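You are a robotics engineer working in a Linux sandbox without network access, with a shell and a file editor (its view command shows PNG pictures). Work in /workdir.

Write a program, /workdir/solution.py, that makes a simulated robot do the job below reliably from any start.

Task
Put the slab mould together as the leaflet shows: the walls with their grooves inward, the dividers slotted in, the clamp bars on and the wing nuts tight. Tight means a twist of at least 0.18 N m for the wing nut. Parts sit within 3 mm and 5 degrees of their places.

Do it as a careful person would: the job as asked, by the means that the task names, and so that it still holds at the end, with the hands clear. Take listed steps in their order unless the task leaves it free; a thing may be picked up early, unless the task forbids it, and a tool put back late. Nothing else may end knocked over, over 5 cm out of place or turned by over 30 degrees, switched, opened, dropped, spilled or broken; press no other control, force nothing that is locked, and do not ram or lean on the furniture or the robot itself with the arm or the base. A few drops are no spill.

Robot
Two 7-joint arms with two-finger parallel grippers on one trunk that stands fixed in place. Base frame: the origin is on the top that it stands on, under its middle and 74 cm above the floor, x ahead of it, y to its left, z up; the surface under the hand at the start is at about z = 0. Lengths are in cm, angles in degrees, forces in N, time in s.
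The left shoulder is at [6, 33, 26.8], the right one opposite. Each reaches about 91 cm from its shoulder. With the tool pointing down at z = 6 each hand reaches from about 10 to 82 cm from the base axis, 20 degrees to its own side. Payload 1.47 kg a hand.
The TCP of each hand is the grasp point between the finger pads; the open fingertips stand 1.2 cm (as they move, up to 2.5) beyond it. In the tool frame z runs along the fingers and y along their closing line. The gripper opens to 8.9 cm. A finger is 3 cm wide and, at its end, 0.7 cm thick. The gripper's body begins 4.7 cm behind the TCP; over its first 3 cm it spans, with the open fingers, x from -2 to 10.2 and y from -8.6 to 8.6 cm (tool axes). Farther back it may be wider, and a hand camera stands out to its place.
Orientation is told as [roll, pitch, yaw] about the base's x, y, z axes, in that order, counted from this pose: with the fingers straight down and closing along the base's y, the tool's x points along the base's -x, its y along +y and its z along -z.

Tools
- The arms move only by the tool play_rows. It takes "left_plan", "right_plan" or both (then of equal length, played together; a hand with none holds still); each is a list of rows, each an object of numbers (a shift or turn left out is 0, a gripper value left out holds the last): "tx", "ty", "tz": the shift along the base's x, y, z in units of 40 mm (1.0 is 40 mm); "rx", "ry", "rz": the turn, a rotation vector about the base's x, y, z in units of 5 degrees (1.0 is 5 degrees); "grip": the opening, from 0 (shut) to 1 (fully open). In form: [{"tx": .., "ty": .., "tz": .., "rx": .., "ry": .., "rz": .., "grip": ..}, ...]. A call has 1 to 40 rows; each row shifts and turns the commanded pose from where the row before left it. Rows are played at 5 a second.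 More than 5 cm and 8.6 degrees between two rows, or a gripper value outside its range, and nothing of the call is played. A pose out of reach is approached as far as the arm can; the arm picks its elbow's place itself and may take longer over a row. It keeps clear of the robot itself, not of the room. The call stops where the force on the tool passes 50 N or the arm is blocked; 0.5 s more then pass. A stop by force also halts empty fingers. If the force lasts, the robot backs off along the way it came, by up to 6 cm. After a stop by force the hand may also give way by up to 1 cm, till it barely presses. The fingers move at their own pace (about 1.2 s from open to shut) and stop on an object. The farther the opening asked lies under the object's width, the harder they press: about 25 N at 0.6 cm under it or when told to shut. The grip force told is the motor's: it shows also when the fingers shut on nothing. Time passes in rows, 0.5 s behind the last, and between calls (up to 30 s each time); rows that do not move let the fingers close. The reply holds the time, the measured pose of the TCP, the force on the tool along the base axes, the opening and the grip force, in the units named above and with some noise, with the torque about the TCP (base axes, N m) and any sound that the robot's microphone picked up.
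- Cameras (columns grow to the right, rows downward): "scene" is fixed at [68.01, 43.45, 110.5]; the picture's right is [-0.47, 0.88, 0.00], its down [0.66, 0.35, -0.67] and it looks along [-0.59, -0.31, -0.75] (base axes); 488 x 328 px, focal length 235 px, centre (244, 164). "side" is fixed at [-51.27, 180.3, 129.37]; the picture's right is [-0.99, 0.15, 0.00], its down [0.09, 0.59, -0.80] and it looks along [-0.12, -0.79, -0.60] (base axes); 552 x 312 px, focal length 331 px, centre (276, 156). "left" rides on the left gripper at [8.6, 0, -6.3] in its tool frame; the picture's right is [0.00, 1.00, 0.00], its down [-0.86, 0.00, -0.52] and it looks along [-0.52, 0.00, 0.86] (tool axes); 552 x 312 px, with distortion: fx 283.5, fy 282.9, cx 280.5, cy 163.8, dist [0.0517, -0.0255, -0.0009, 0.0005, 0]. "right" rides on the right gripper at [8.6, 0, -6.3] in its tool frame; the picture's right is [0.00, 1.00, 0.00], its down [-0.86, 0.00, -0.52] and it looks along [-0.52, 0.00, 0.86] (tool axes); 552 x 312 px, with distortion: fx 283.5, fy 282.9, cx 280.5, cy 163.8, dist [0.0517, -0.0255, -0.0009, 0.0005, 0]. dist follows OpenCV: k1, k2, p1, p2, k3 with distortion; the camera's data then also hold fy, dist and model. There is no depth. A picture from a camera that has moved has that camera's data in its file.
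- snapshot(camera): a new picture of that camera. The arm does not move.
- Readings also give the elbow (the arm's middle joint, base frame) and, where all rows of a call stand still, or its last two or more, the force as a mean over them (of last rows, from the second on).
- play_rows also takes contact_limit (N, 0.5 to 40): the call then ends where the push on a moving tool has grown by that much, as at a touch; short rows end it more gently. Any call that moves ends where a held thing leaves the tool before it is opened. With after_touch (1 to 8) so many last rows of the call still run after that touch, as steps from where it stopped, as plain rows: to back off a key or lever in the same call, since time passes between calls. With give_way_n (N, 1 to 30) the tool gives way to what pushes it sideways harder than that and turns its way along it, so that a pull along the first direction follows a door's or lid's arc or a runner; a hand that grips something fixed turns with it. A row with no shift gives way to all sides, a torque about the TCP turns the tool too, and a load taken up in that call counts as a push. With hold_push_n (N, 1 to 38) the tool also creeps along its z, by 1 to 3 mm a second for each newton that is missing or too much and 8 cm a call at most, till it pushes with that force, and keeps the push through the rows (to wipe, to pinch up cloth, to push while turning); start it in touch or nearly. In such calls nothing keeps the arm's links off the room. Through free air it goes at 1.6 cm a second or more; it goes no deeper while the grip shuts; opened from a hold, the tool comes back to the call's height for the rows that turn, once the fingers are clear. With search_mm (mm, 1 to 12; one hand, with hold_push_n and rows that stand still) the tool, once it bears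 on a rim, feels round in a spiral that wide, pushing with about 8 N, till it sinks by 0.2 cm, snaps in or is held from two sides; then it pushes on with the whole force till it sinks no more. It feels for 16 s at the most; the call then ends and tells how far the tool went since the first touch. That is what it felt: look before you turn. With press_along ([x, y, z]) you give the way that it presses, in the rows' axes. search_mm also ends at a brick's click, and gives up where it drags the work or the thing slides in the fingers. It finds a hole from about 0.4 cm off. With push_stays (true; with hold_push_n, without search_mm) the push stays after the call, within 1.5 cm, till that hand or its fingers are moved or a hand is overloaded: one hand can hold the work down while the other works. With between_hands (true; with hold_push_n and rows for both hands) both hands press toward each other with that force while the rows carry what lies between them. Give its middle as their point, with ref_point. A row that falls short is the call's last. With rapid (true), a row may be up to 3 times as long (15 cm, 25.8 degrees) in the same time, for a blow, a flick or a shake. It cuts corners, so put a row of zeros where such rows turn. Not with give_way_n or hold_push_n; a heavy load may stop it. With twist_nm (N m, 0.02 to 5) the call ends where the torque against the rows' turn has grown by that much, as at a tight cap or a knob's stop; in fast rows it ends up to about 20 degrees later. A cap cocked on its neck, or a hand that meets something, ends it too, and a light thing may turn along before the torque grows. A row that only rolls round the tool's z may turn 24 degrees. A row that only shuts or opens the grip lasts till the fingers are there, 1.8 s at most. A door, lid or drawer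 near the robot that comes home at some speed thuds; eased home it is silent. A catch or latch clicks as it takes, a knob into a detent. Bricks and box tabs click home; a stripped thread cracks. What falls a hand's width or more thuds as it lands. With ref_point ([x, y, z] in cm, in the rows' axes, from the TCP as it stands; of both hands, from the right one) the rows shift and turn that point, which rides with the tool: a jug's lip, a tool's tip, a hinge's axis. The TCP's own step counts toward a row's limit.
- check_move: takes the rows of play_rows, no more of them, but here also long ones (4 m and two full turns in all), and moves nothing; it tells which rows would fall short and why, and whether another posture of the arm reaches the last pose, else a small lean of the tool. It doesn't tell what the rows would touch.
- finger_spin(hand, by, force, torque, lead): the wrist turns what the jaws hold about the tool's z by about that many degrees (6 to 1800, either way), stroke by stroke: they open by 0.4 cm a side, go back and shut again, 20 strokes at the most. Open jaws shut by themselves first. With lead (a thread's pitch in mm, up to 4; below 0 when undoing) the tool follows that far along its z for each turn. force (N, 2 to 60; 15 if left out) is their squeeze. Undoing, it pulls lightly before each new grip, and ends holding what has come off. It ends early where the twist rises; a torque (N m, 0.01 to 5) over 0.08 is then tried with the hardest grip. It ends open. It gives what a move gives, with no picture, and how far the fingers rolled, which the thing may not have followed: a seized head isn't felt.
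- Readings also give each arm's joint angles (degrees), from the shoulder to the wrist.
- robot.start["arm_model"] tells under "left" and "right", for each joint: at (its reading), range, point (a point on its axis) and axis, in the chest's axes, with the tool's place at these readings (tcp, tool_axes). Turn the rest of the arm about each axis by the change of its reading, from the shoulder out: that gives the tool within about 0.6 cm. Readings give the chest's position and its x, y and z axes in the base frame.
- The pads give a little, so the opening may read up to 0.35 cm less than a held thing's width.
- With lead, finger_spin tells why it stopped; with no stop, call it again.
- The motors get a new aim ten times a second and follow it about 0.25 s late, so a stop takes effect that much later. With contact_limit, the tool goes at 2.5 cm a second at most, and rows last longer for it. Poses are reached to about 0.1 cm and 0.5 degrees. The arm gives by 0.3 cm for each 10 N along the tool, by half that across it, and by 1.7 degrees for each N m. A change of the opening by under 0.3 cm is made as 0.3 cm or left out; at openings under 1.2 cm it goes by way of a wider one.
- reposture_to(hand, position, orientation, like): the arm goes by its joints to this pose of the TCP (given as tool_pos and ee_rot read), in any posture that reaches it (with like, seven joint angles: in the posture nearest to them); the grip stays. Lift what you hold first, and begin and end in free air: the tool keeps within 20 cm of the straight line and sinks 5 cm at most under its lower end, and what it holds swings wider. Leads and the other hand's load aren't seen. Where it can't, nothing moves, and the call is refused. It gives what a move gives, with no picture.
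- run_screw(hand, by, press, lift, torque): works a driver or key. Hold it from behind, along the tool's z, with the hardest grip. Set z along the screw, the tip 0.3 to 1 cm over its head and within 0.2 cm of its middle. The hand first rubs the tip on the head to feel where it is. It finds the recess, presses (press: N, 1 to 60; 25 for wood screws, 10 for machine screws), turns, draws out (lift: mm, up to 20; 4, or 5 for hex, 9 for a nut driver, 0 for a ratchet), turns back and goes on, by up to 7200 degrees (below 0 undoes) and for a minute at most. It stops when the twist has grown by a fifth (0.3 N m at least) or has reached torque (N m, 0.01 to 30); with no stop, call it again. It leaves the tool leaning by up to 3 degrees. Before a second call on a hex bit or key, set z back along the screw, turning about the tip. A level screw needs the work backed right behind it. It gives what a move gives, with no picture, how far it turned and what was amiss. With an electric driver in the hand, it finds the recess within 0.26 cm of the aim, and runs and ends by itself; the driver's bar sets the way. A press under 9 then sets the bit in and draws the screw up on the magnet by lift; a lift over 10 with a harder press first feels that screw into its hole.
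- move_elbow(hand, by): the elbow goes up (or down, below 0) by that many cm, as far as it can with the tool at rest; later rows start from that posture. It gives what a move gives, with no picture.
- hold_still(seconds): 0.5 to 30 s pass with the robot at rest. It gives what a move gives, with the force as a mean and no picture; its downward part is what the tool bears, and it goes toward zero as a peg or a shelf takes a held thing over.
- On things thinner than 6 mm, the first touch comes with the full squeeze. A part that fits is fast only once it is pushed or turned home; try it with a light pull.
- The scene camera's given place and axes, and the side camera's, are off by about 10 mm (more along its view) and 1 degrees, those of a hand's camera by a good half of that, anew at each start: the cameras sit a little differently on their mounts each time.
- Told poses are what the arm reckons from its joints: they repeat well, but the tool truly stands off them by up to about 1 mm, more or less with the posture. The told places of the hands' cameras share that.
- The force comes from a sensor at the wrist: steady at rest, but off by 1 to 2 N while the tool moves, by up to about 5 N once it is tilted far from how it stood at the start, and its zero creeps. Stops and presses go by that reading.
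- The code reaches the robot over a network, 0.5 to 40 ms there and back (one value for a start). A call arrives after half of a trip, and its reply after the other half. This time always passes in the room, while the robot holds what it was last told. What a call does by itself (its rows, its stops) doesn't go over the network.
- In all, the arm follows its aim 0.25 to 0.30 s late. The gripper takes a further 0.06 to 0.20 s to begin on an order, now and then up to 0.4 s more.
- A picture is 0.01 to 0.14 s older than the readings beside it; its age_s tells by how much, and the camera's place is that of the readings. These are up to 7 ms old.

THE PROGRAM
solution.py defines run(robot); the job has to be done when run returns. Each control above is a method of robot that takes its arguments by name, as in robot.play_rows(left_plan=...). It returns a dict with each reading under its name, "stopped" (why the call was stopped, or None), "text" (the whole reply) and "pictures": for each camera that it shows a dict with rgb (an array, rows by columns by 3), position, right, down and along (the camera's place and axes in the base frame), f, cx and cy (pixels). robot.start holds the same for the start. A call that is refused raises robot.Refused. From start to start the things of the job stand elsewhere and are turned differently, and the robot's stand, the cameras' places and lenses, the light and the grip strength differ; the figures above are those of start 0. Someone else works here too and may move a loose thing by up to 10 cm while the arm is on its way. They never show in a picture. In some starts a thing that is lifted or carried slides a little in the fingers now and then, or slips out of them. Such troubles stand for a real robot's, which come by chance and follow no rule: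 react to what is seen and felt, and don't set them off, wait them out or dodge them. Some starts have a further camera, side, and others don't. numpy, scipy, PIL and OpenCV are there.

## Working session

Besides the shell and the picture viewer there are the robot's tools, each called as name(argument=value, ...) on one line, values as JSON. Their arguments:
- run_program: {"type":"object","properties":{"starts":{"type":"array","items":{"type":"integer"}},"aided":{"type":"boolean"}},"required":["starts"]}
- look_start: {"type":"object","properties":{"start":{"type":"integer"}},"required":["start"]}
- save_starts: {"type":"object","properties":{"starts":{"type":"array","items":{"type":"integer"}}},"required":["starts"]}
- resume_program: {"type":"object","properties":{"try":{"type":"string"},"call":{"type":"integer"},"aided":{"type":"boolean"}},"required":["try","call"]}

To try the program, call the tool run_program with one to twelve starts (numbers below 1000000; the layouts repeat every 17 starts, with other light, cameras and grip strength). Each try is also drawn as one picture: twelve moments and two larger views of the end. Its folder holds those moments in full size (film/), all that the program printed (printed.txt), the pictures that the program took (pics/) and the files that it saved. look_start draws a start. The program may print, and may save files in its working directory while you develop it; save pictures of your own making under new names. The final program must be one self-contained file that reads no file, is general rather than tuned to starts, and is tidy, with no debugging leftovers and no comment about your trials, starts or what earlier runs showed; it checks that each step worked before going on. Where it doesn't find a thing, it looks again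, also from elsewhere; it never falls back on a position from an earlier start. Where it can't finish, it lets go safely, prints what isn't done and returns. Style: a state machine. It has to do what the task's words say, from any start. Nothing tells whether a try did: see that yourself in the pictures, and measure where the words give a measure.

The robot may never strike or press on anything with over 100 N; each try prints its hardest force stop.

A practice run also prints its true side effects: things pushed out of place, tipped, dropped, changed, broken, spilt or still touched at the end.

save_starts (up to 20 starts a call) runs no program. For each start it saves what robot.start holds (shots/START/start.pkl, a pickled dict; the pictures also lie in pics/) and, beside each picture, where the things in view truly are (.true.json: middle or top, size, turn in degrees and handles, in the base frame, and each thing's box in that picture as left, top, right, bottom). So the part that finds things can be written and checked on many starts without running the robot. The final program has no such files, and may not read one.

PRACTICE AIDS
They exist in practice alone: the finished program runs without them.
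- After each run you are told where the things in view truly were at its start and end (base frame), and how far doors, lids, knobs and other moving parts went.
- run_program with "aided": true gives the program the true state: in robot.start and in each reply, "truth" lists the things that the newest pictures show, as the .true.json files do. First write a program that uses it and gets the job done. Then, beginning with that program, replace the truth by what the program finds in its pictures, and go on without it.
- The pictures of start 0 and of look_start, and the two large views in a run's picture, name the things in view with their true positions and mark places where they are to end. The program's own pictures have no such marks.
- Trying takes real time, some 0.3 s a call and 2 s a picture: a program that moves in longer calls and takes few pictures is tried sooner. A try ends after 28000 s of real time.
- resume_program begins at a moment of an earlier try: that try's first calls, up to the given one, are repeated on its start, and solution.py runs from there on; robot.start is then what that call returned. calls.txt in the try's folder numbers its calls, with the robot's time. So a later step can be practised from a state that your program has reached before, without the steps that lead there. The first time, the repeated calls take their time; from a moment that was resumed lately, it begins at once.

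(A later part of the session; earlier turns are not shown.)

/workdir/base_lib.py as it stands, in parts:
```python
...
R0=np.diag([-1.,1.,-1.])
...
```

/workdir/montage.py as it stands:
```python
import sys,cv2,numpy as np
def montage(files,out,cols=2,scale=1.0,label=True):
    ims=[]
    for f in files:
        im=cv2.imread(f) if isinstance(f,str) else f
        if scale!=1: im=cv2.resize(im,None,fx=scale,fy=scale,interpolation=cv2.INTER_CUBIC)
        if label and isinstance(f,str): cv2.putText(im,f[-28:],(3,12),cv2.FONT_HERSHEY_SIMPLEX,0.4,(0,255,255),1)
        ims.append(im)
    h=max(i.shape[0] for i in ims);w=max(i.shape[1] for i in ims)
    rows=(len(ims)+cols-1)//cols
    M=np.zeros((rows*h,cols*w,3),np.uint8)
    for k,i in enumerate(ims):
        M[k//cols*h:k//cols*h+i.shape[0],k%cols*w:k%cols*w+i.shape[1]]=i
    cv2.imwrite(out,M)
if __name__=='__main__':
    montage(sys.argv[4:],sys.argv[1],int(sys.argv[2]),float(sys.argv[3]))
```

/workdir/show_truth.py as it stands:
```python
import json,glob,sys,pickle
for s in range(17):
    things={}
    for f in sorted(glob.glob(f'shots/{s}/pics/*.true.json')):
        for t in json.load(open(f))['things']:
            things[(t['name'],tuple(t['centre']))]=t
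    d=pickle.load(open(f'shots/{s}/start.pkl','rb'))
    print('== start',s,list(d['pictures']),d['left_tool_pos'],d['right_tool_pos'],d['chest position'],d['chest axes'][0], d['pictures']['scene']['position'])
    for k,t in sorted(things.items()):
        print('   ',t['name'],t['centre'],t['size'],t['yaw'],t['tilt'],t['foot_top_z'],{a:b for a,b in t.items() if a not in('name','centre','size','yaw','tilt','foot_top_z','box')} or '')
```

View /workdir/tmp/m.png

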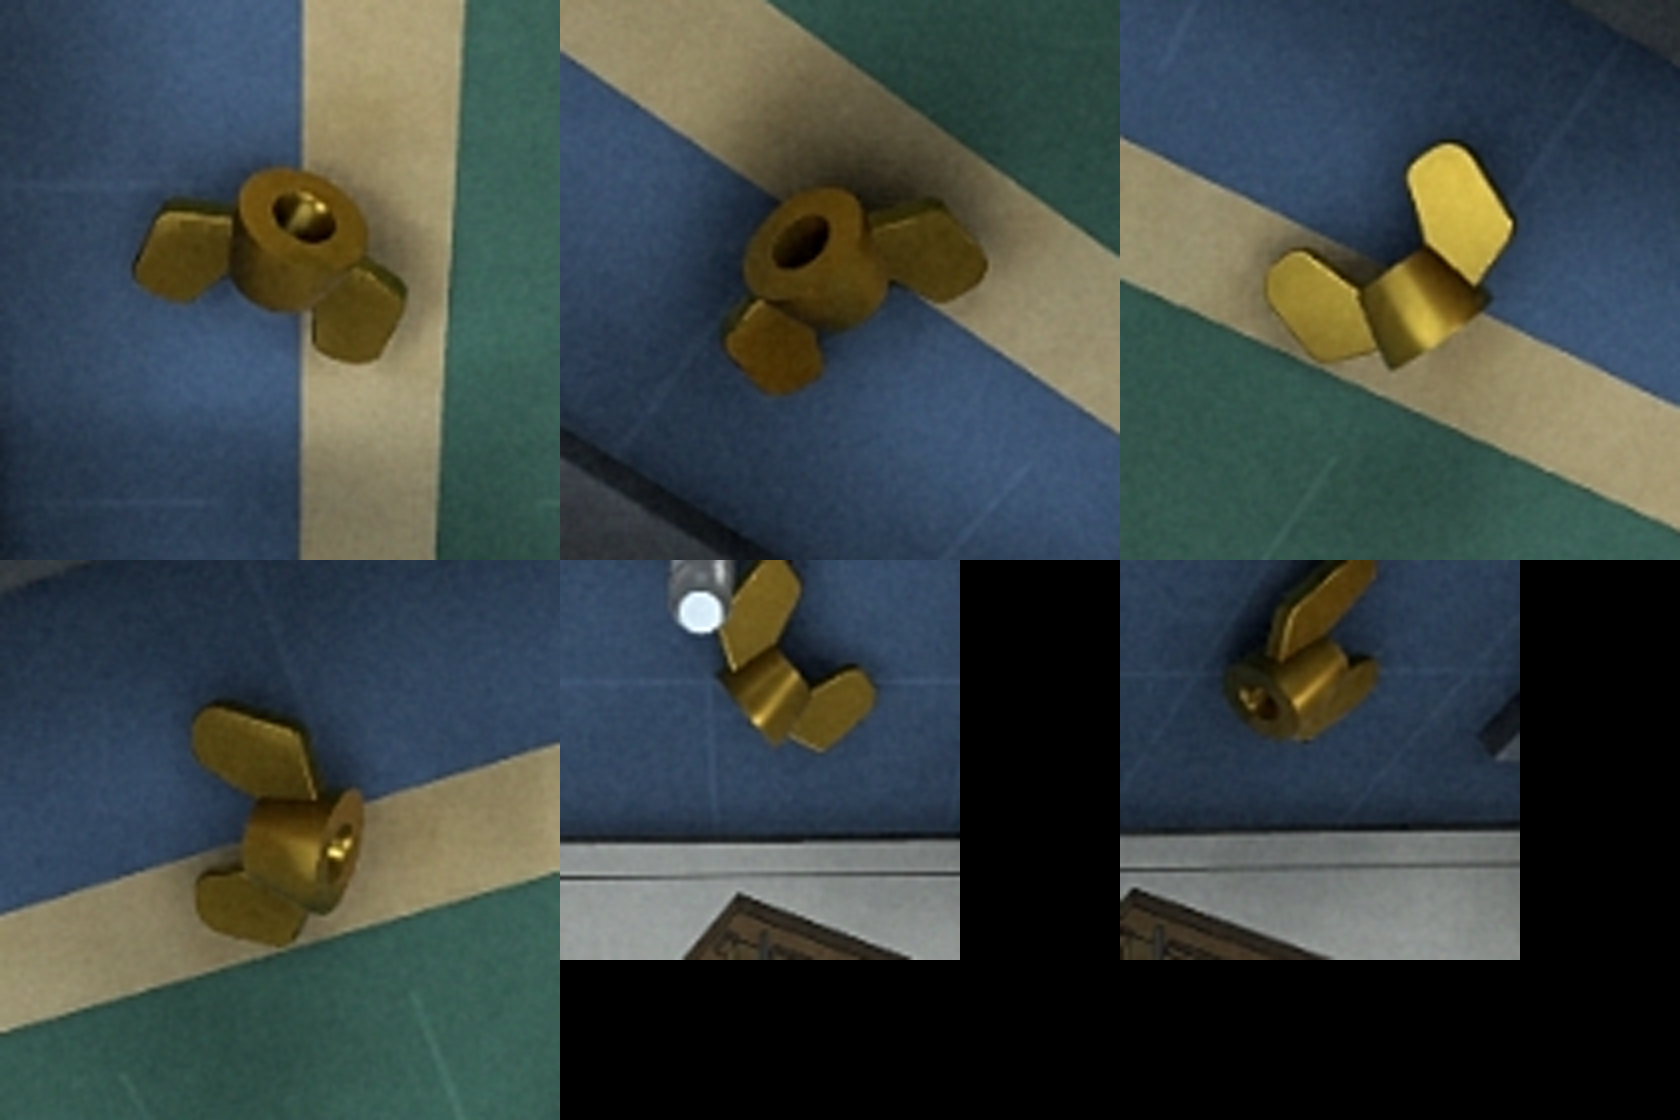

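View /workdir/tmp/m2.png

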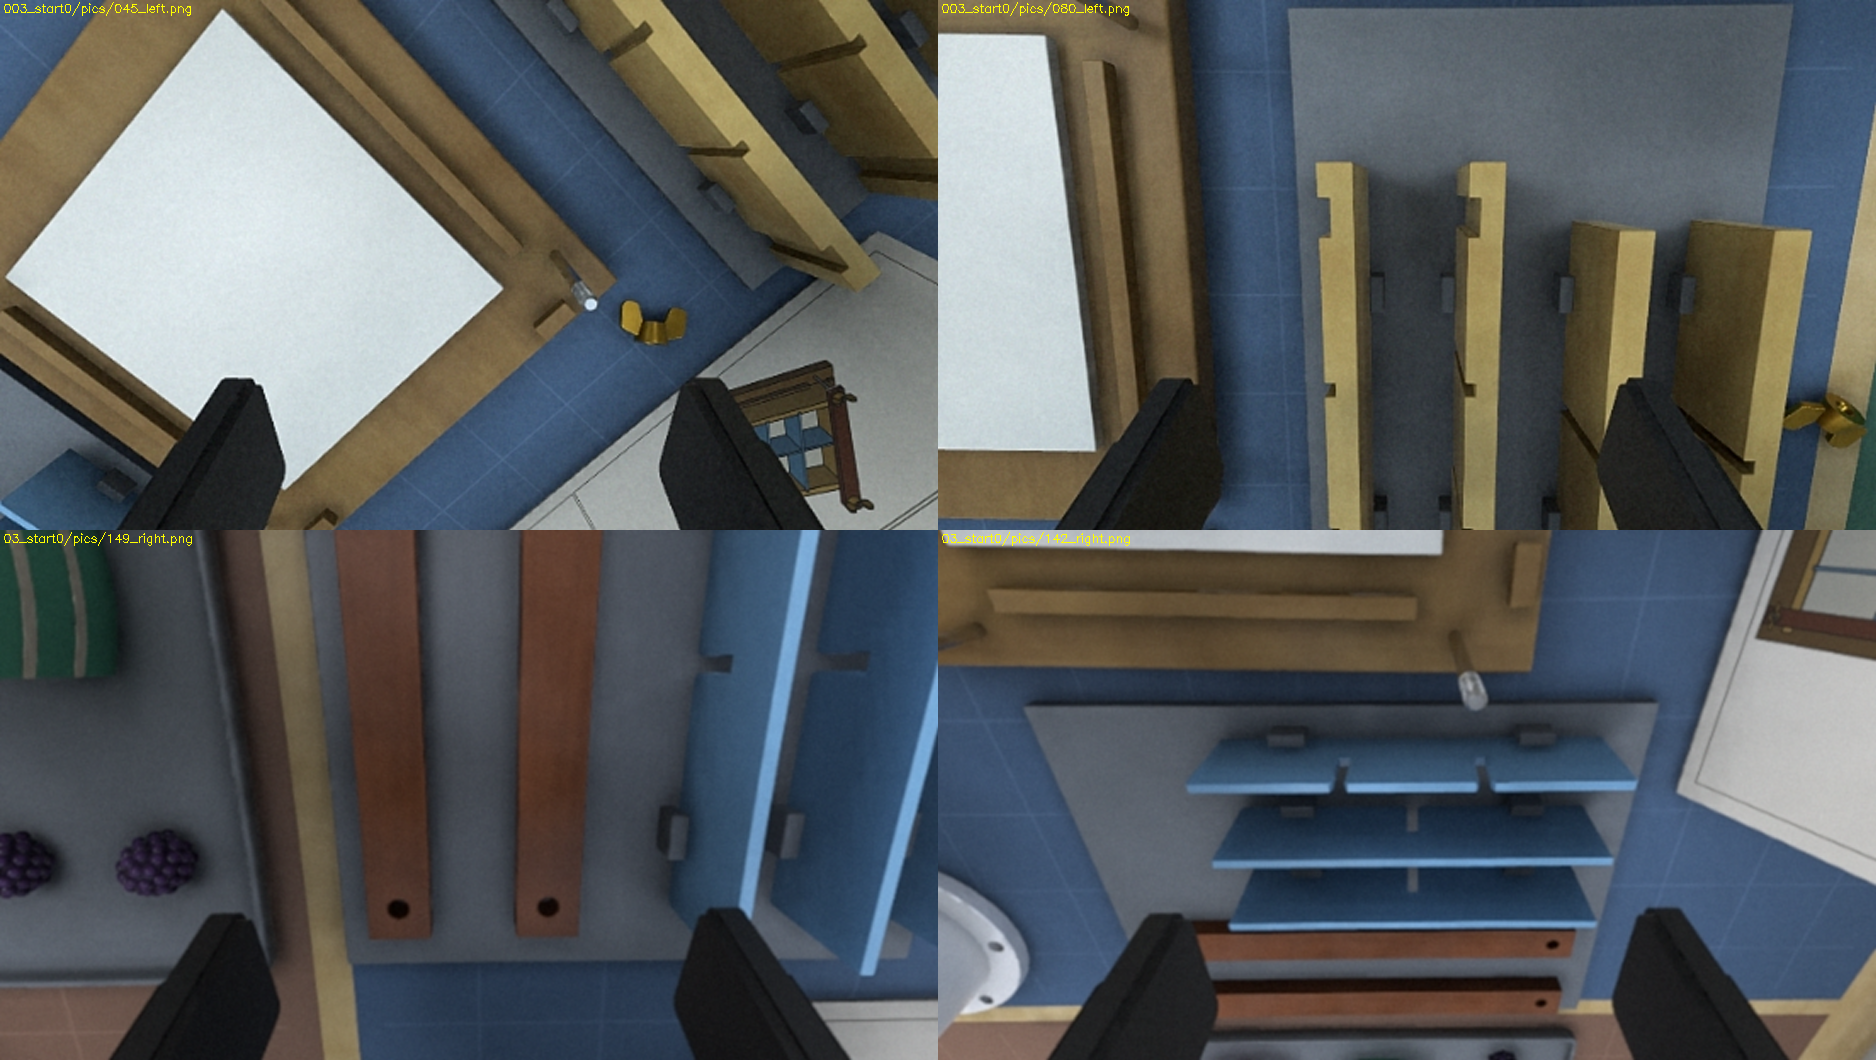

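```bash
cd /workdir
cat > vlib.py <<'E'
import numpy as np, cv2, json, glob, os
from scipy.spatial.transform import Rotation as Rot
from scipy.optimize import least_squares
from scipy.ndimage import map_coordinates
class V:
    def __init__(s,png):
        j=json.load(open(png[:-4]+'.json')); s.name=os.path.basename(png)[:-4]; s.hand=s.name.split('_')[1]
        s.bgr=cv2.imread(png); s.f=np.array([j['f'],j.get('fy',j['f'])]); s.c=np.array([j['cx'],j['cy']]); s.d=np.array(j.get('dist',[0]*5),float)
        R=np.array([j['right'],j['down'],j['along']]).T; U,_,Vt=np.linalg.svd(R); s.R0=U@Vt; s.p0=np.array(j['position'],float)
        s.set(np.zeros(6)); s.img=cv2.GaussianBlur(s.bgr.astype(np.float32),(0,0),0.6)
    def set(s,cal):
        s.R=s.R0@Rot.from_rotvec(cal[3:6]).as_matrix(); s.p=s.p0+s.R0@cal[:3]
        s.k=cal[6:] if len(cal)>6 else np.zeros(4)
    def proj(s,P):
        q=(np.asarray(P,float)-s.p)@s.R; x=q[...,0]/q[...,2]; y=q[...,1]/q[...,2]
        r2=x*x+y*y; k1,k2,p1,p2,k3=s.d; g=1+(k1+s.k[3])*r2+k2*r2*r2
        return np.stack([x*g+2*p1*x*y+p2*(r2+2*x*x),y*g+p1*(r2+2*y*y)+2*p2*x*y],-1)*s.f*(1+s.k[0])+s.c+s.k[1:3]
    def ray(s,uv):
        K=np.array([[s.f[0]*(1+s.k[0]),0,s.c[0]+s.k[1]],[0,s.f[1]*(1+s.k[0]),s.c[1]+s.k[2]],[0,0,1]])
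        n=cv2.undistortPoints(np.asarray(uv,float).reshape(-1,1,2),K,s.d).reshape(-1,2)
        return np.c_[n,np.ones(len(n))]@s.R.T
    def onz(s,uv,z):
        r=s.ray(uv); return s.p+r*((z-s.p[2])/r[:,2])[:,None]
def rz(a): 
    c,s=np.cos(a),np.sin(a); return np.array([[c,-s,0],[s,c,0],[0,0,1]])
def ortho(v,O,ex,ey,xr,yr,res):
    xs=np.arange(xr[0],xr[1],res); ys=np.arange(yr[1],yr[0],-res)
    X,Y=np.meshgrid(xs,ys); P=np.array(O)+X[...,None]*np.array(ex)+Y[...,None]*np.array(ey)
    uv=v.proj(P).astype(np.float32); return cv2.remap(v.bgr,uv[...,0],uv[...,1],cv2.INTER_CUBIC)
def search(v,P,T,rng,pol=None):
    """edge offset along the image normal"""
    uv=v.proj(P); t=v.proj(P+0.05*T)-uv; t/=np.linalg.norm(t,axis=1)[:,None]+1e-9; n=np.c_[-t[:,1],t[:,0]]
    o=np.arange(-rng-1,rng+1.01,0.5)
    S=uv[:,None,None,:]+o[None,:,None,None]*n[:,None,None,:]+np.array([-1.5,0,1.5])[None,None,:,None]*t[:,None,None,:]
    S=S.reshape(len(P),-1,2).astype(np.float32)
    C=cv2.remap(v.img,S[...,0],S[...,1],cv2.INTER_CUBIC).reshape(len(P),len(o),3,3).mean(2)
    G=np.linalg.norm(C[:,2:]-C[:,:-2],axis=2); oo=o[1:-1]
    k=np.argmax(G[:,1:-1],1)+1; i=np.arange(len(P)); a,b,c=G[i,k-1],G[i,k],G[i,k+1]
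    ok=(b>=a)&(b>=c); off=oo[k]+0.5*0.5*(a-c)/np.minimum(a-2*b+c,-1e-6)
    ok&=(uv[:,0]>4)&(uv[:,0]<547)&(uv[:,1]>4)&(uv[:,1]<307)
    return uv+off[:,None]*n,n,np.where(ok,b,0)
E
cat > cal1.py <<'E'
from vlib import *
P='runs/003_start0/pics/'
vs=[V(P+n+'_left.png') for n in ['008','011','014','018','021','025','028','032','042','045','049','052','056']]
def geo(x):
    cx,cy,a,L,W,z=x[:6]; pts=[];T=[]
    u=np.linspace(-.95,.95,30)
    for sx in(-1,1):
        pts+=[np.c_[sx*L/2+0*u,u*W/2,z+0*u],np.c_[u*L/2,sx*W/2+0*u,z+0*u]]; T+=[np.tile([0,1,0],(30,1)),np.tile([1,0,0],(30,1))]
    return np.vstack(pts)@rz(a).T+[cx,cy,0],np.vstack(T)@rz(a).T
x=np.r_[28.8,-4.2,np.radians(-1),16.5,16,2.0,np.zeros(10)]
fm=np.zeros((312,552),np.uint8)
for v in vs: fm+=(v.bgr.max(2)<60)
fm=cv2.dilate((fm>=len(vs)-1).astype(np.uint8),np.ones((15,15)))
for it,rng in enumerate([12,10,6,4,3,2,2,2]):
    obs=[]
    for v in vs:
        v.set(x[6:]); Pw,T=geo(x); q,n,w=search(v,Pw,T,rng)
        ok=(w>25); qi=np.clip(q.astype(int),0,[551,311]); ok&=fm[qi[:,1],qi[:,0]]==0
        obs.append((q,n,ok))
    def res(x):
        Pw,T=geo(x); r=[]
        for v,(q,n,ok) in zip(vs,obs):
            v.set(x[6:]); r.append(((v.proj(Pw)-q)*n).sum(1)[ok])
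        return np.r_[np.concatenate(r),x[12:]*np.array([1,.001,.001,1])*(1e4 if it<7 else 1)]
    s=least_squares(res,x,loss='cauchy',f_scale=max(.3,rng/6)); x=s.x
    print(rng,np.round(x,4),np.median(abs(s.fun)),len(s.fun))
    if it==6: np.save('tmp/cal_left0.npy',x[6:12])
E
python3 cal1.py
```

```text
12 [ 2.87430e+01 -4.22110e+00 -1.44000e-02  1.66833e+01  1.62890e+01
  2.53620e+00  1.33900e-01  2.25700e-01 -2.28100e-01  3.00000e-03
 -2.00000e-04  1.60000e-03  0.00000e+00 -6.23000e-02 -3.24000e-02
  0.00000e+00] 0.11280793874889836 1419
10 [ 2.87437e+01 -4.22100e+00 -1.42000e-02  1.66831e+01  1.62892e+01
  2.53550e+00  1.34200e-01  2.22400e-01 -2.30200e-01  2.90000e-03
 -2.00000e-04  1.60000e-03  0.00000e+00 -6.72000e-02 -3.03000e-02
  0.00000e+00] 0.09922918727583203 1412
6 [ 2.87434e+01 -4.22120e+00 -1.42000e-02  1.66835e+01  1.62891e+01
  2.53540e+00  1.31600e-01  2.22000e-01 -2.30300e-01  2.90000e-03
 -2.00000e-04  1.70000e-03  0.00000e+00 -1.01800e-01 -3.08000e-02
  0.00000e+00] 0.09946955692541648 1412
4 [ 2.87426e+01 -4.22260e+00 -1.42000e-02  1.66844e+01  1.62881e+01
  2.53430e+00  1.19700e-01  2.21200e-01 -2.29000e-01  2.90000e-03
 -7.00000e-04  1.70000e-03  0.00000e+00 -3.50700e-01 -3.28000e-02
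  0.00000e+00] 0.09276624059974589 1412
3 [ 2.87424e+01 -4.22310e+00 -1.42000e-02  1.66846e+01  1.62883e+01
  2.53410e+00  1.17300e-01  2.20700e-01 -2.28900e-01  2.90000e-03
 -7.00000e-04  1.70000e-03  0.00000e+00 -3.97400e-01 -3.61000e-02
  0.00000e+00] 0.09448314459795165 1412
2 [ 2.87405e+01 -4.22350e+00 -1.42000e-02  1.66820e+01  1.62861e+01
  2.53020e+00  1.13800e-01  2.08100e-01 -2.14100e-01  5.20000e-03
 -8.00000e-04  1.70000e-03 -0.00000e+00 -4.38800e-01 -8.60300e-01
  0.00000e+00] 0.08449661307538808 1412
2 [ 2.87405e+01 -4.22350e+00 -1.42000e-02  1.66817e+01  1.62861e+01
  2.53030e+00  1.13700e-01  2.07700e-01 -2.13700e-01  5.30000e-03
 -8.00000e-04  1.70000e-03 -0.00000e+00 -4.36500e-01 -8.80300e-01
  0.00000e+00] 0.08394230303080248 1412
2 [ 2.87404e+01 -4.22380e+00 -1.42000e-02  1.66842e+01  1.62885e+01
  2.53400e+00  1.12200e-01  2.08700e-01 -1.70800e-01  6.10000e-03
 -8.00000e-04  1.70000e-03 -1.60000e-03 -4.58600e-01 -1.11650e+00
 -6.00000e-04] 0.08381814151536783 1412
```

```bash
cd /workdir; cat > o1.py <<'E'
from vlib import *
from montage import montage
P='runs/003_start0/pics/'
cal=np.load('tmp/cal_left0.npy')
R=rz(-.0142)
def grid(im,xr,yr,res):
    for x in range(int(np.ceil(xr[0])),int(xr[1])+1):
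        u=int(round((x-xr[0])/res)); cv2.line(im,(u,0),(u,im.shape[0]),(0,0,255) if x%5==0 else (90,200,90),1) if 0 else None
        cv2.putText(im,str(x),(u-4,10),0,0.35,(0,255,255),1)
        for y in range(int(np.ceil(yr[0])),int(yr[1])+1):
            w=int(round((yr[1]-y)/res)); cv2.circle(im,(u,w),1,(0,0,255),-1); cv2.putText(im,str(y),(0,w+4),0,0.35,(0,255,255),1)
    return im
ims=[]
for n,z in [('045',1.9),('052',1.9),('045',2.7),('052',2.7),('045',9.4),('052',9.4)]:
    v=V(P+n+'_left.png'); v.set(cal)
    xr=(4,14); yr=(5,14) if n=='045' else (-14,-5)
    ims.append(grid(ortho(v,[28.74,-4.22,z],R[:,0],R[:,1],xr,yr,.02),xr,yr,.02))
montage([ims[i] for i in (0,2,4,1,3,5)],'tmp/m.png',3,1)
E
python3 o1.py
```

```text
(no output)
```

View /workdir/tmp/m.png

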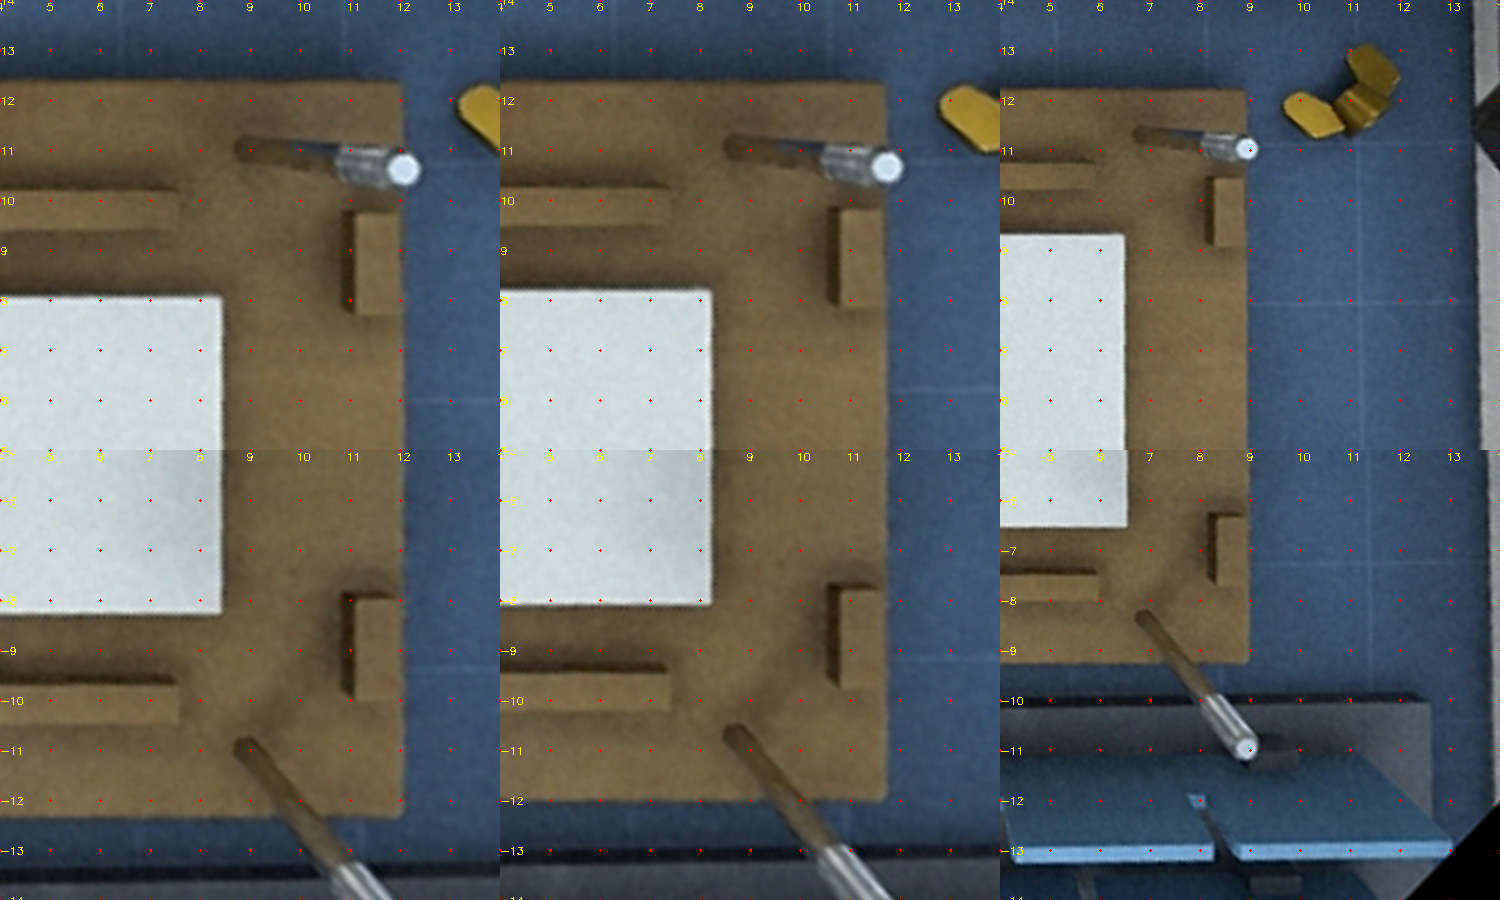

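```bash
cd /workdir; cat > fitgeo.py <<'E'
from vlib import *
import sys
def box_edges(lo,hi,vert=False,bottom=False):
    E=[]
    for z in ([hi[2]]+([lo[2]] if bottom else [])):
        c=[(lo[0],lo[1],z),(hi[0],lo[1],z),(hi[0],hi[1],z),(lo[0],hi[1],z)]
        E+=[(c[i],c[(i+1)%4]) for i in range(4)]
    if vert:
        E+=[((x,y,lo[2]),(x,y,hi[2])) for x in(lo[0],hi[0]) for y in(lo[1],hi[1])]
    return E
def occluded(cam,P,boxes):
    d=P-cam; hit=np.zeros(len(P),bool)
    for lo,hi in boxes:
        lo=np.array(lo)+.01; hi=np.array(hi)-.01
        with np.errstate(divide='ignore',invalid='ignore'):
            a=(lo-cam)/d; b=(hi-cam)/d
        t0=np.minimum(a,b).max(1); t1=np.maximum(a,b).min(1)
        hit|=(t0<t1)&(t0<1)&(t1>0)
    return hit
def finger_mask(vs):
    fm=np.zeros((312,552),np.uint8)
    for v in vs: fm+=(v.bgr.max(2)<62)
    return cv2.dilate((fm>=len(vs)*.8).astype(np.uint8),np.ones((13,13)))
def fit(vs,model,par,free,cal,fitcal,rngs,thr=10,draw=None,pervview=True):
    """model(par,cam)-> list of (R,t,edges,boxes)"""
    fm=finger_mask(vs); names=list(free)
    x=np.r_[[par[k] for k in names],cal,np.zeros(6*len(vs))]; n=len(names)
    counts={}
    def pts(p,v,vis=False):
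        objs=model(p,v.p); Ps=[];Ts=[]
        for i,(R,t,E,B) in enumerate(objs):
            E=np.array(E,float)
            if len(E)==0: continue
            if i not in counts:
                L=np.linalg.norm(E[:,1]-E[:,0],axis=1); m=np.clip((L/.5).astype(int),1,16)
                counts[i]=(np.repeat(np.arange(len(E)),m),np.concatenate([(np.arange(k)+.5)/k*.9+.05 for k in m]))
            e,u=counts[i]; D=E[e,1]-E[e,0]
            Ps.append((E[e,0]+u[:,None]*D)@R.T+t); Ts.append(D/np.linalg.norm(D,axis=1)[:,None]@R.T)
        P=np.vstack(Ps);T=np.vstack(Ts)
        if not vis: return P
        hid=np.zeros(len(P),bool)
        for R,t,E,B in objs: hid|=occluded((v.p-t)@R,(P-t)@R,B)
        return P,T,~hid
    def setv(x):
        p=dict(par); p.update(zip(names,x[:n]))
        for i,v in enumerate(vs): v.set(x[n:n+6]+x[n+6+6*i:n+12+6*i])
        return p
    for rng in rngs:
        p=setv(x); obs=[]
        for v in vs:
            P,T,vis=pts(p,v,True); q,nn,w=search(v,P,T,rng)
            qi=np.clip(q.astype(int),0,[551,311]); ok=vis&(w>thr)&(fm[qi[:,1],qi[:,0]]==0)&(((P-v.p)@v.R)[:,2]>2)
            uv=v.proj(P)
            # drop samples with a near parallel neighbour edge
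            idx=np.where(vis)[0]
            for i in np.where(ok)[0]:
                d=uv[idx]-uv[i]; dn=abs(d@nn[i]); dt=abs(d@[-nn[i,1],nn[i,0]])
                if np.any((dn>.15)&(dn<max(2.8,rng*.8))&(dt<6)&(abs(nn[idx]@nn[i])>.9)&(np.linalg.norm(np.cross(P[idx]-P[i],T[i]),axis=1)>.08)): ok[i]=False
            obs.append((q,nn,ok))
        def res(x):
            p=setv(x); r=[((v.proj(pts(p,v)[ok])-q[ok])*nn[ok]).sum(1) for v,(q,nn,ok) in zip(vs,obs)]
            pr=(x[n+6:].reshape(-1,6)*np.array([20]*3+[2000]*3)*(1 if pervview else 100)).ravel()
            return np.r_[np.concatenate(r),pr,(x[n:n+6]-cal)*(np.array([.1]*3+[5]*3) if fitcal else 1e4),(x[:n]-[par[k] for k in names])*.5]
        s=least_squares(res,x,loss='cauchy',f_scale=max(.35,rng/5),max_nfev=12,x_scale='jac'); x=s.x
        print('rng',rng,'med',np.round(np.median(abs(s.fun)),3),len(s.fun),flush=True)
    sd=np.sqrt(np.diag(np.linalg.pinv(s.jac.T@s.jac)))*.3
    print('  '.join(f'{k}={x[i]:.3f}({sd[i]:.3f})' for i,k in enumerate(names))); print('cal',np.round(x[n:n+6],4)); print('perview rms',np.round(x[n+6:].reshape(-1,6).std(0),4))
    p=setv(x)
    if draw:
        from montage import montage
        ims=[]
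        for i in draw:
            v=vs[i]; im=cv2.resize(v.bgr,None,fx=3,fy=3,interpolation=cv2.INTER_CUBIC); P,T,vis=pts(p,v,True)
            for u,ok in zip(v.proj(P)[vis],obs[i][2][vis]):
                if abs(u).max()<2000: cv2.circle(im,tuple(((u+.5)*3-.5).round().astype(int)),1,(0,0,255) if ok else (255,0,255),-1)
            ims.append(im)
        montage(ims,'tmp/m.png',1)
    return p,x[n:n+6]
E
cat > fit_base.py <<'E'
from fitgeo import *
P='runs/003_start0/pics/'
vs=[V(P+n+'_left.png') for n in ['008','011','014','018','021','025','028','042','045','049','052','056']]
par=dict(x=28.74,y=-4.22,a=-.0142,fl=8.34,fw=8.14,fz=2.53,pl=12.15,pw=12.35,pz=1.85,rl=7.5,r0=9.5,r1=10.3,rz=2.6,s0=10.9,s1=11.7,t0=7.8,t1=9.8,sz=2.8,ux=8.95,uy=11,ur=.3,uz=9.4,ut=.22,z0=0.)
def model(p,cam):
    g=type('o',(),p); R=rz(g.a); t=np.array([g.x,g.y,0]); c=(cam-t)@R
    B=[((-g.fl,-g.fw,g.pz),(g.fl,g.fw,g.fz)),((-g.pl,-g.pw,g.z0),(g.pl,g.pw,g.pz))]
    for s in(-1,1):
        y=sorted([s*g.r0,s*g.r1]); B.append(((-g.rl,y[0],g.pz),(g.rl,y[1],g.rz)))
        for q in(-1,1):
            x=sorted([q*g.s0,q*g.s1]); y=sorted([s*g.t0,s*g.t1]); B.append(((x[0],y[0],g.pz),(x[1],y[1],g.sz)))
    E=sum([box_edges(*b,vert=True,bottom=True) for b in B],[])
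    for s in(-1,1):
        for q in(-1,1):
            u=np.array([s*g.ux,q*g.uy]); d=u-c[:2]; d/=np.linalg.norm(d); n=np.array([-d[1],d[0]])
            for k in(-1,1):
                w=u+k*g.ur*n; E.append(((*w,8.0),(*w,9.1)))
            for a in np.arange(8)*np.pi/4:
                m=u+g.ut*np.array([np.cos(a),np.sin(a)]); tt=.02*np.array([-np.sin(a),np.cos(a)]); E.append(((*(m-tt),g.uz),(*(m+tt),g.uz)))
    return [(R,t,E,B)]
p,cal=fit(vs,model,par,list(par),np.load('tmp/cal_left0.npy'),True,[3,2,1.5,1.5],thr=7,draw=[8])
np.save('tmp/cal_left0.npy',cal)
E
time python3 fit_base.py
```

```text
rng 3 med 0.121 2322
rng 2 med 0.095 2335
rng 1.5 med 0.104 1523
rng 1.5 med 0.086 2653
x=28.743(0.012)  y=-4.214(0.012)  a=-0.014(0.001)  fl=8.340(0.008)  fw=8.141(0.008)  fz=2.546(0.032)  pl=12.147(0.012)  pw=12.346(0.012)  pz=2.079(0.245)  rl=7.472(0.010)  r0=9.478(0.009)  r1=10.217(0.010)  rz=2.739(0.032)  s0=10.873(0.011)  s1=11.731(0.012)  t0=7.829(0.010)  t1=9.784(0.012)  sz=2.748(0.032)  ux=8.998(0.009)  uy=10.999(0.011)  ur=0.289(0.007)  uz=9.421(0.033)  ut=0.181(0.002)  z0=1.908(0.032)
cal [ 0.1325  0.2612 -0.2348  0.0043  0.0004  0.0012]
perview rms [0.0141 0.0101 0.0139 0.     0.     0.0002]
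real	0m25.365s
user	0m29.131s
sys	0m0.120s
```

View /workdir/tmp/m.png

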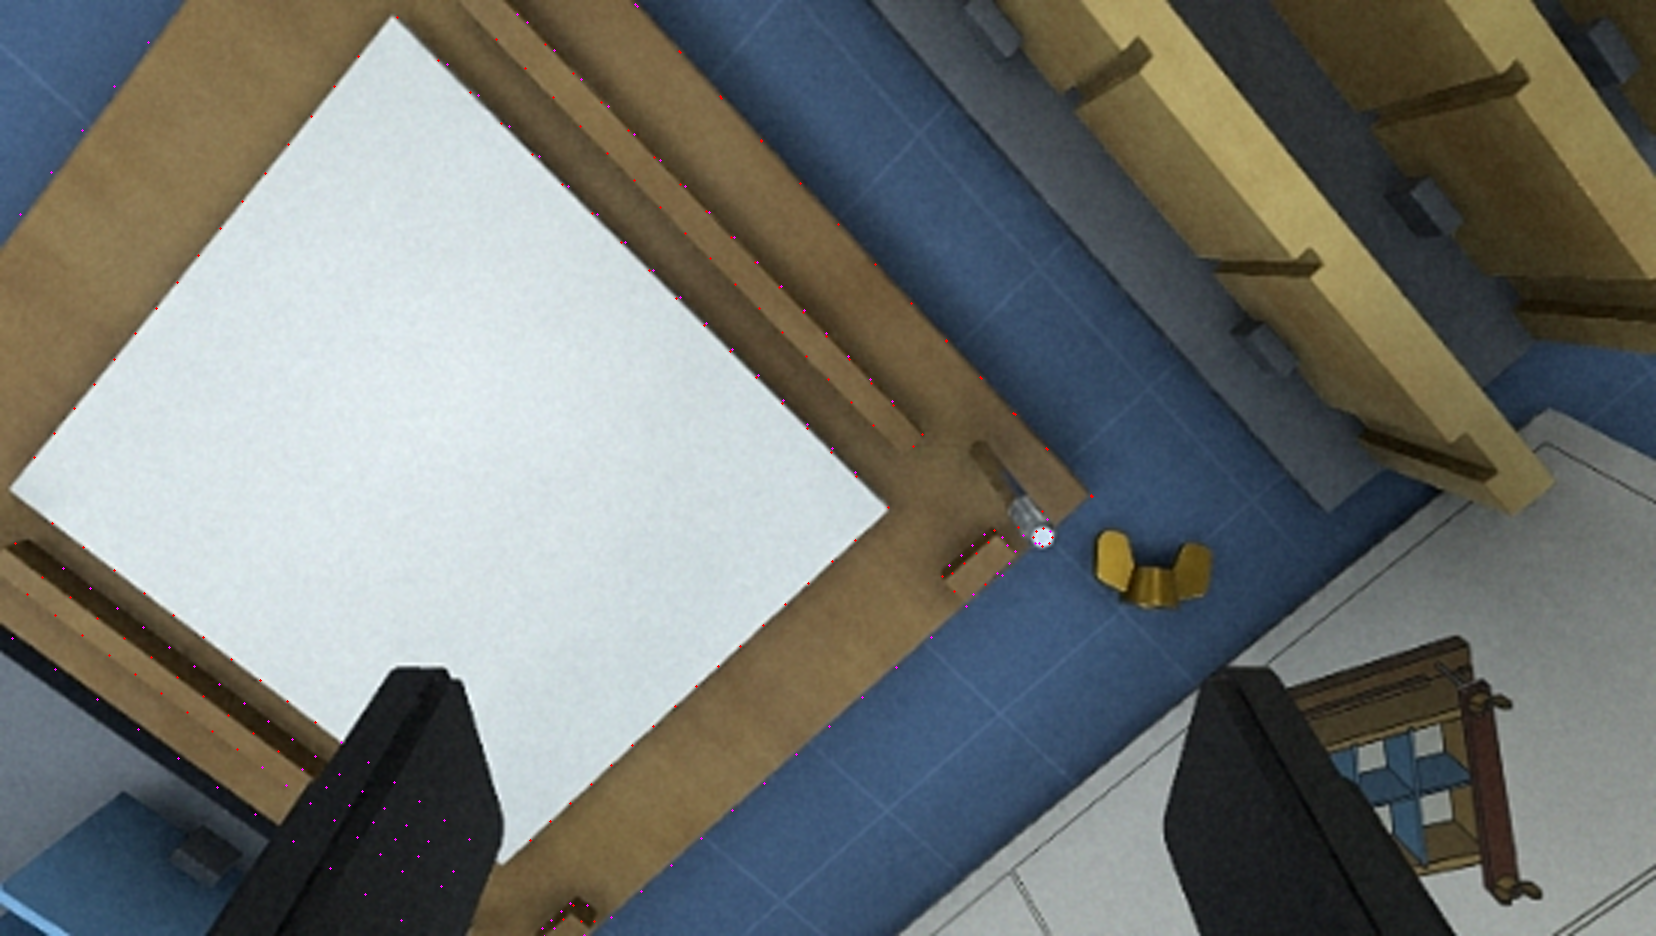

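```bash
cd /workdir; cat > fit_walls.py <<'E'
from fitgeo import *
P='runs/003_start0/pics/'
vs=[V(P+n+'_left.png') for n in ['059','063','066','070','073','077','080','084','087']]
def wall(L,T,z0,z1,gr,gd):
    # grooves on +y side ; gr list of (x0,x1,depth)
    pts=[(-L,-T),(L,-T),(L,T)]
    for a,b,d in sorted(gr,reverse=True): pts+=[(b,T),(b,T-d),(a,T-d),(a,T)]
    pts+=[(-L,T)]
    E=[((*pts[i],z1),(*pts[(i+1)%len(pts)],z1)) for i in range(len(pts))]
    E+=[((*p,z0+.3),(*p,z1)) for p in pts]
    E+=[((-L,y,z0),(L,y,z0)) for y in(-T,)]
    xs=[-L]+sum([[a,b] for a,b,d in sorted(gr)],[])+[L]
    B=[((xs[i],-T,z0),(xs[i+1],T,z1)) for i in range(0,len(xs),2)]+[((a-.1,-T,z0),(b+.1,T-d,z1)) for a,b,d in gr]
    return E,B
par=dict(L=10.8,T=.6,z0=.8,z1=5.8,S=8.55,g0=2.55,g1=3.05,gd=.4,h0=8.3,h1=9.65,hd=.4,k=.25,kd=.4,hx=32.9,hy=22.5,ha=0,hl=14.,hw=10.,hz=.8)
for i,y in enumerate([15,20,25,30]): par.update({f'x{i}':35.9,f'y{i}':y,f'a{i}':0})
def model(p,cam):
    g=type('o',(),p); o=[]
    for i in range(4):
        if i<2: E,B=wall(g.L,g.T,g.z0,g.z1,[(g.g0,g.g1,g.gd),(-g.g1,-g.g0,g.gd),(g.h0,g.h1,g.hd),(-g.h1,-g.h0,g.hd)],0)
        else: E,B=wall(g.S,g.T,g.z0,g.z1,[(-g.k,g.k,g.kd)],0)
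        o.append((rz(np.pi+p[f'a{i}']),np.array([p[f'x{i}'],p[f'y{i}'],0]),E,B))
    b=((-g.hl,-g.hw,0),(g.hl,g.hw,g.hz)); o.append((rz(g.ha),np.array([g.hx,g.hy,0]),box_edges(*b),[b]))
    return o
p,cal=fit(vs,model,par,list(par),np.load('tmp/cal_left0.npy'),False,[5,3,2,1.5],thr=10,draw=[6])
E
time python3 fit_walls.py
```

```text
rng 5 med 0.12 2727
rng 3 med 0.101 3072
rng 2 med 0.095 3067
rng 1.5 med 0.093 3057
L=10.774(0.008)  T=0.585(0.001)  z0=0.814(0.030)  z1=5.767(0.017)  S=8.526(0.007)  g0=2.595(0.006)  g1=3.150(0.005)  gd=0.397(0.005)  h0=8.318(0.008)  h1=9.666(0.009)  hd=0.395(0.005)  k=0.273(0.003)  kd=0.400(0.007)  hx=32.931(0.007)  hy=22.450(0.009)  ha=0.001(0.000)  hl=13.965(0.012)  hw=9.958(0.008)  hz=0.737(0.024)  x0=35.925(0.007)  y0=14.965(0.010)  a0=0.000(0.000)  x1=35.927(0.007)  y1=19.962(0.008)  a1=0.000(0.000)  x2=35.909(0.008)  y2=24.959(0.008)  a2=0.001(0.000)  x3=35.913(0.007)  y3=29.957(0.010)  a3=0.001(0.000)
cal [ 0.1325  0.2612 -0.2348  0.0043  0.0004  0.0012]
perview rms [0.0114 0.0085 0.0168 0.     0.     0.0002]
real	0m9.839s
user	0m12.546s
sys	0m0.075s
```

View /workdir/tmp/m.png

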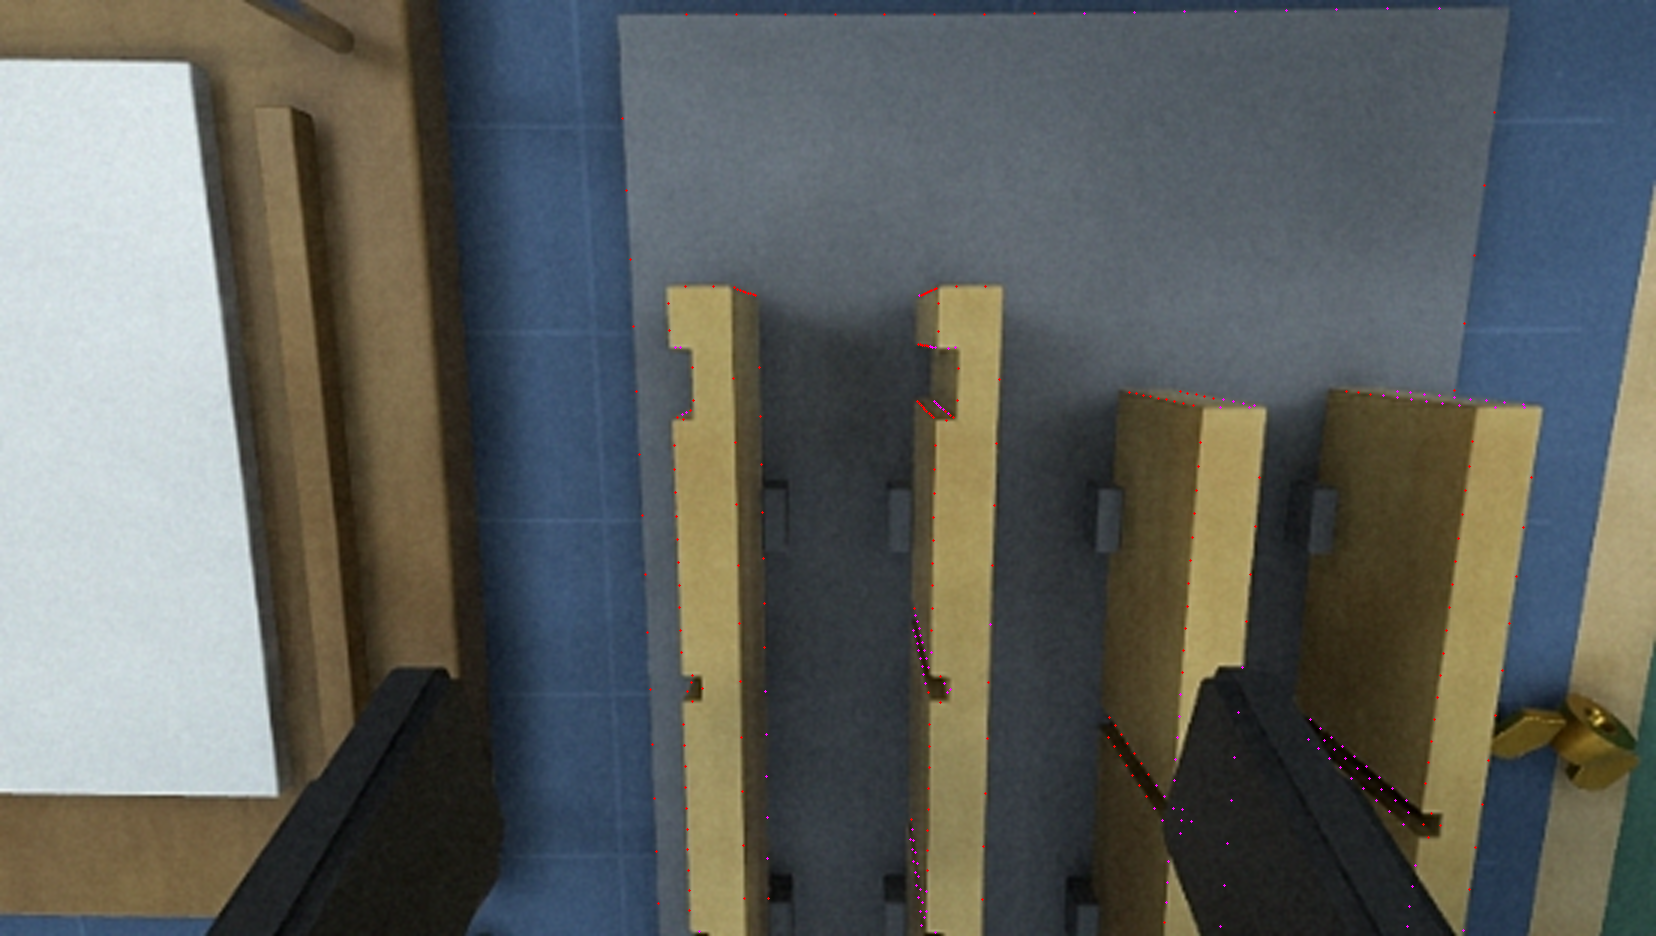

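```bash
cd /workdir; cat > fit_div.py <<'E'
from fitgeo import *
P='runs/003_start0/pics/'
vs=[V(P+n+'_right.png') for n in ['122','125','128','132','135','139','142','146','149','153']]
par=dict(L2=8.74,L1=8.54,T=.2,z0=.8,z1=5.2,sc=2.867,sw=.26,sz=3.0,sz1=3.0,hx=32.9,hy=-29.2,ha=0,hl=14.,hw=10.75,hz=.8,bl=12.2,bw=1.1,bz=2.0,ho=11.,hr=.36)
for i,y in enumerate([-20.2,-23.9,-27.6,-32.4,-37.6]): par.update({f'x{i}':35.9 if i<3 else 32.9,f'y{i}':y,f'a{i}':0})
def model(p,cam,stage=[0]):
    g=type('o',(),p); o=[]
    for i in range(5):
        E=[]
        if i==0:
            xs=[-g.L2,-g.sc-g.sw,-g.sc+g.sw,g.sc-g.sw,g.sc+g.sw,g.L2]
            B=[((xs[k],-g.T,g.z0),(xs[k+1],g.T,g.z1)) for k in(0,2,4)]
            E=sum([box_edges(*b) for b in B],[]); E+=[((s*g.L2,y,g.z0+.2),(s*g.L2,y,g.z1)) for s in(-1,1) for y in(-g.T,g.T)]
            for s in(-1,1): E+=box_edges((s*g.sc-g.sw,-g.T,0),(s*g.sc+g.sw,g.T,g.sz))
            B.append(((-5,-g.T,g.z0),(5,g.T,g.sz)))
        elif i<3:
            B=[((-g.L1,-g.T,g.z0),(g.L1,g.T,g.z1))]; E=box_edges(*B[0],vert=True)
            E+=[((-g.sw,y,g.sz1),(g.sw,y,g.sz1)) for y in(-g.T,g.T)]
        else:
            B=[((-g.bl,-g.bw,g.z0),(g.bl,g.bw,g.bz))]; E=box_edges(*B[0],bottom=True)
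            for s in(-1,1):
                for a in np.arange(8)*np.pi/4:
                    m=np.array([s*g.ho,0])+g.hr*np.array([np.cos(a),np.sin(a)]); tt=.02*np.array([-np.sin(a),np.cos(a)]); E.append(((*(m-tt),g.bz),(*(m+tt),g.bz)))
        o.append((rz(p[f'a{i}']),np.array([p[f'x{i}'],p[f'y{i}'],0]),E,B))
    b=((-g.hl,-g.hw,0),(g.hl,g.hw,g.hz)); o.append((rz(g.ha),np.array([g.hx,g.hy,0]),box_edges(*b),[b]))
    return o
def coarse(p,cam): 
    o=model(p,cam); return [(R,t,E if i>=3 else [],B) for i,(R,t,E,B) in enumerate(o)]
import fitgeo
p,cal=fit(vs,coarse,par,[],np.zeros(6),True,[14,10,6,3],thr=10,pervview=False)
p,cal=fit(vs,model,par,list(par),cal,True,[2.5,2,1.5,1.5],thr=8,draw=[6])
np.save('tmp/cal_right0.npy',cal)
E
time python3 fit_div.py
```

```text
rng 14 med 0.674 622
rng 10 med 0.482 787
rng 6 med 0.398 1197
rng 3 med 0.376 1330

cal [ 0.141   0.172   0.3934 -0.0109  0.0028  0.0118]
perview rms [0. 0. 0. 0. 0. 0.]
rng 2.5 med 0.117 2693
rng 2 med 0.1 2766
rng 1.5 med 0.097 2787
rng 1.5 med 0.097 2774
L2=8.704(0.010)  L1=8.512(0.009)  T=0.209(0.001)  z0=0.845(0.027)  z1=5.112(0.027)  sc=2.839(0.008)  sw=0.281(0.007)  sz=2.895(0.029)  sz1=3.039(0.030)  hx=32.958(0.011)  hy=-29.288(0.012)  ha=0.000(0.001)  hl=13.977(0.015)  hw=10.733(0.012)  hz=0.704(0.027)  bl=12.182(0.013)  bw=1.100(0.002)  bz=1.930(0.026)  ho=10.996(0.012)  hr=0.325(0.003)  x0=35.927(0.013)  y0=-20.281(0.013)  a0=0.000(0.001)  x1=35.928(0.011)  y1=-23.978(0.011)  a1=0.000(0.001)  x2=35.930(0.011)  y2=-27.674(0.011)  a2=-0.000(0.001)  x3=32.946(0.012)  y3=-32.505(0.012)  a3=-0.001(0.001)  x4=32.941(0.014)  y4=-37.703(0.015)  a4=-0.001(0.001)
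cal [-0.0283  0.1776  0.4751 -0.0121  0.0061  0.0106]
perview rms [0.0179 0.0127 0.0116 0.     0.     0.0001]
real	0m28.029s
user	0m33.738s
sys	0m0.123s
```

```bash
cd /workdir; cat > o2.py <<'E'
from vlib import *
from montage import montage
P='runs/003_start0/pics/'
cal=np.load('tmp/cal_left0.npy')
ims=[]
for sgn in (1,):
  R=rz(np.radians(69))@Rot.from_euler('x',115*sgn,degrees=True).as_matrix()
  print(R)
  for n in ['112','115','094']:
    v=V(P+n+'_left.png'); v.set(cal)
    xr=(-2.5,2.5); yr=(-2,2)
    im=ortho(v,[36.7,36.7,.6],R[:,0],R[:,2],xr,yr,.01)
    for x in np.arange(-2,2.1,.5):
        for y in np.arange(-1.5,1.6,.5): cv2.circle(im,(int(round((x+2.5)*100)),int(round((2-y)*100))),2,(0,0,255),-1)
    ims.append(im)
montage(ims,'tmp/m.png',3,1)
E
python3 o2.py
```

```text
[[ 0.35836795  0.39454814  0.84611121]
 [ 0.93358043 -0.15145284 -0.32479166]
 [ 0.          0.90630779 -0.42261826]]
```

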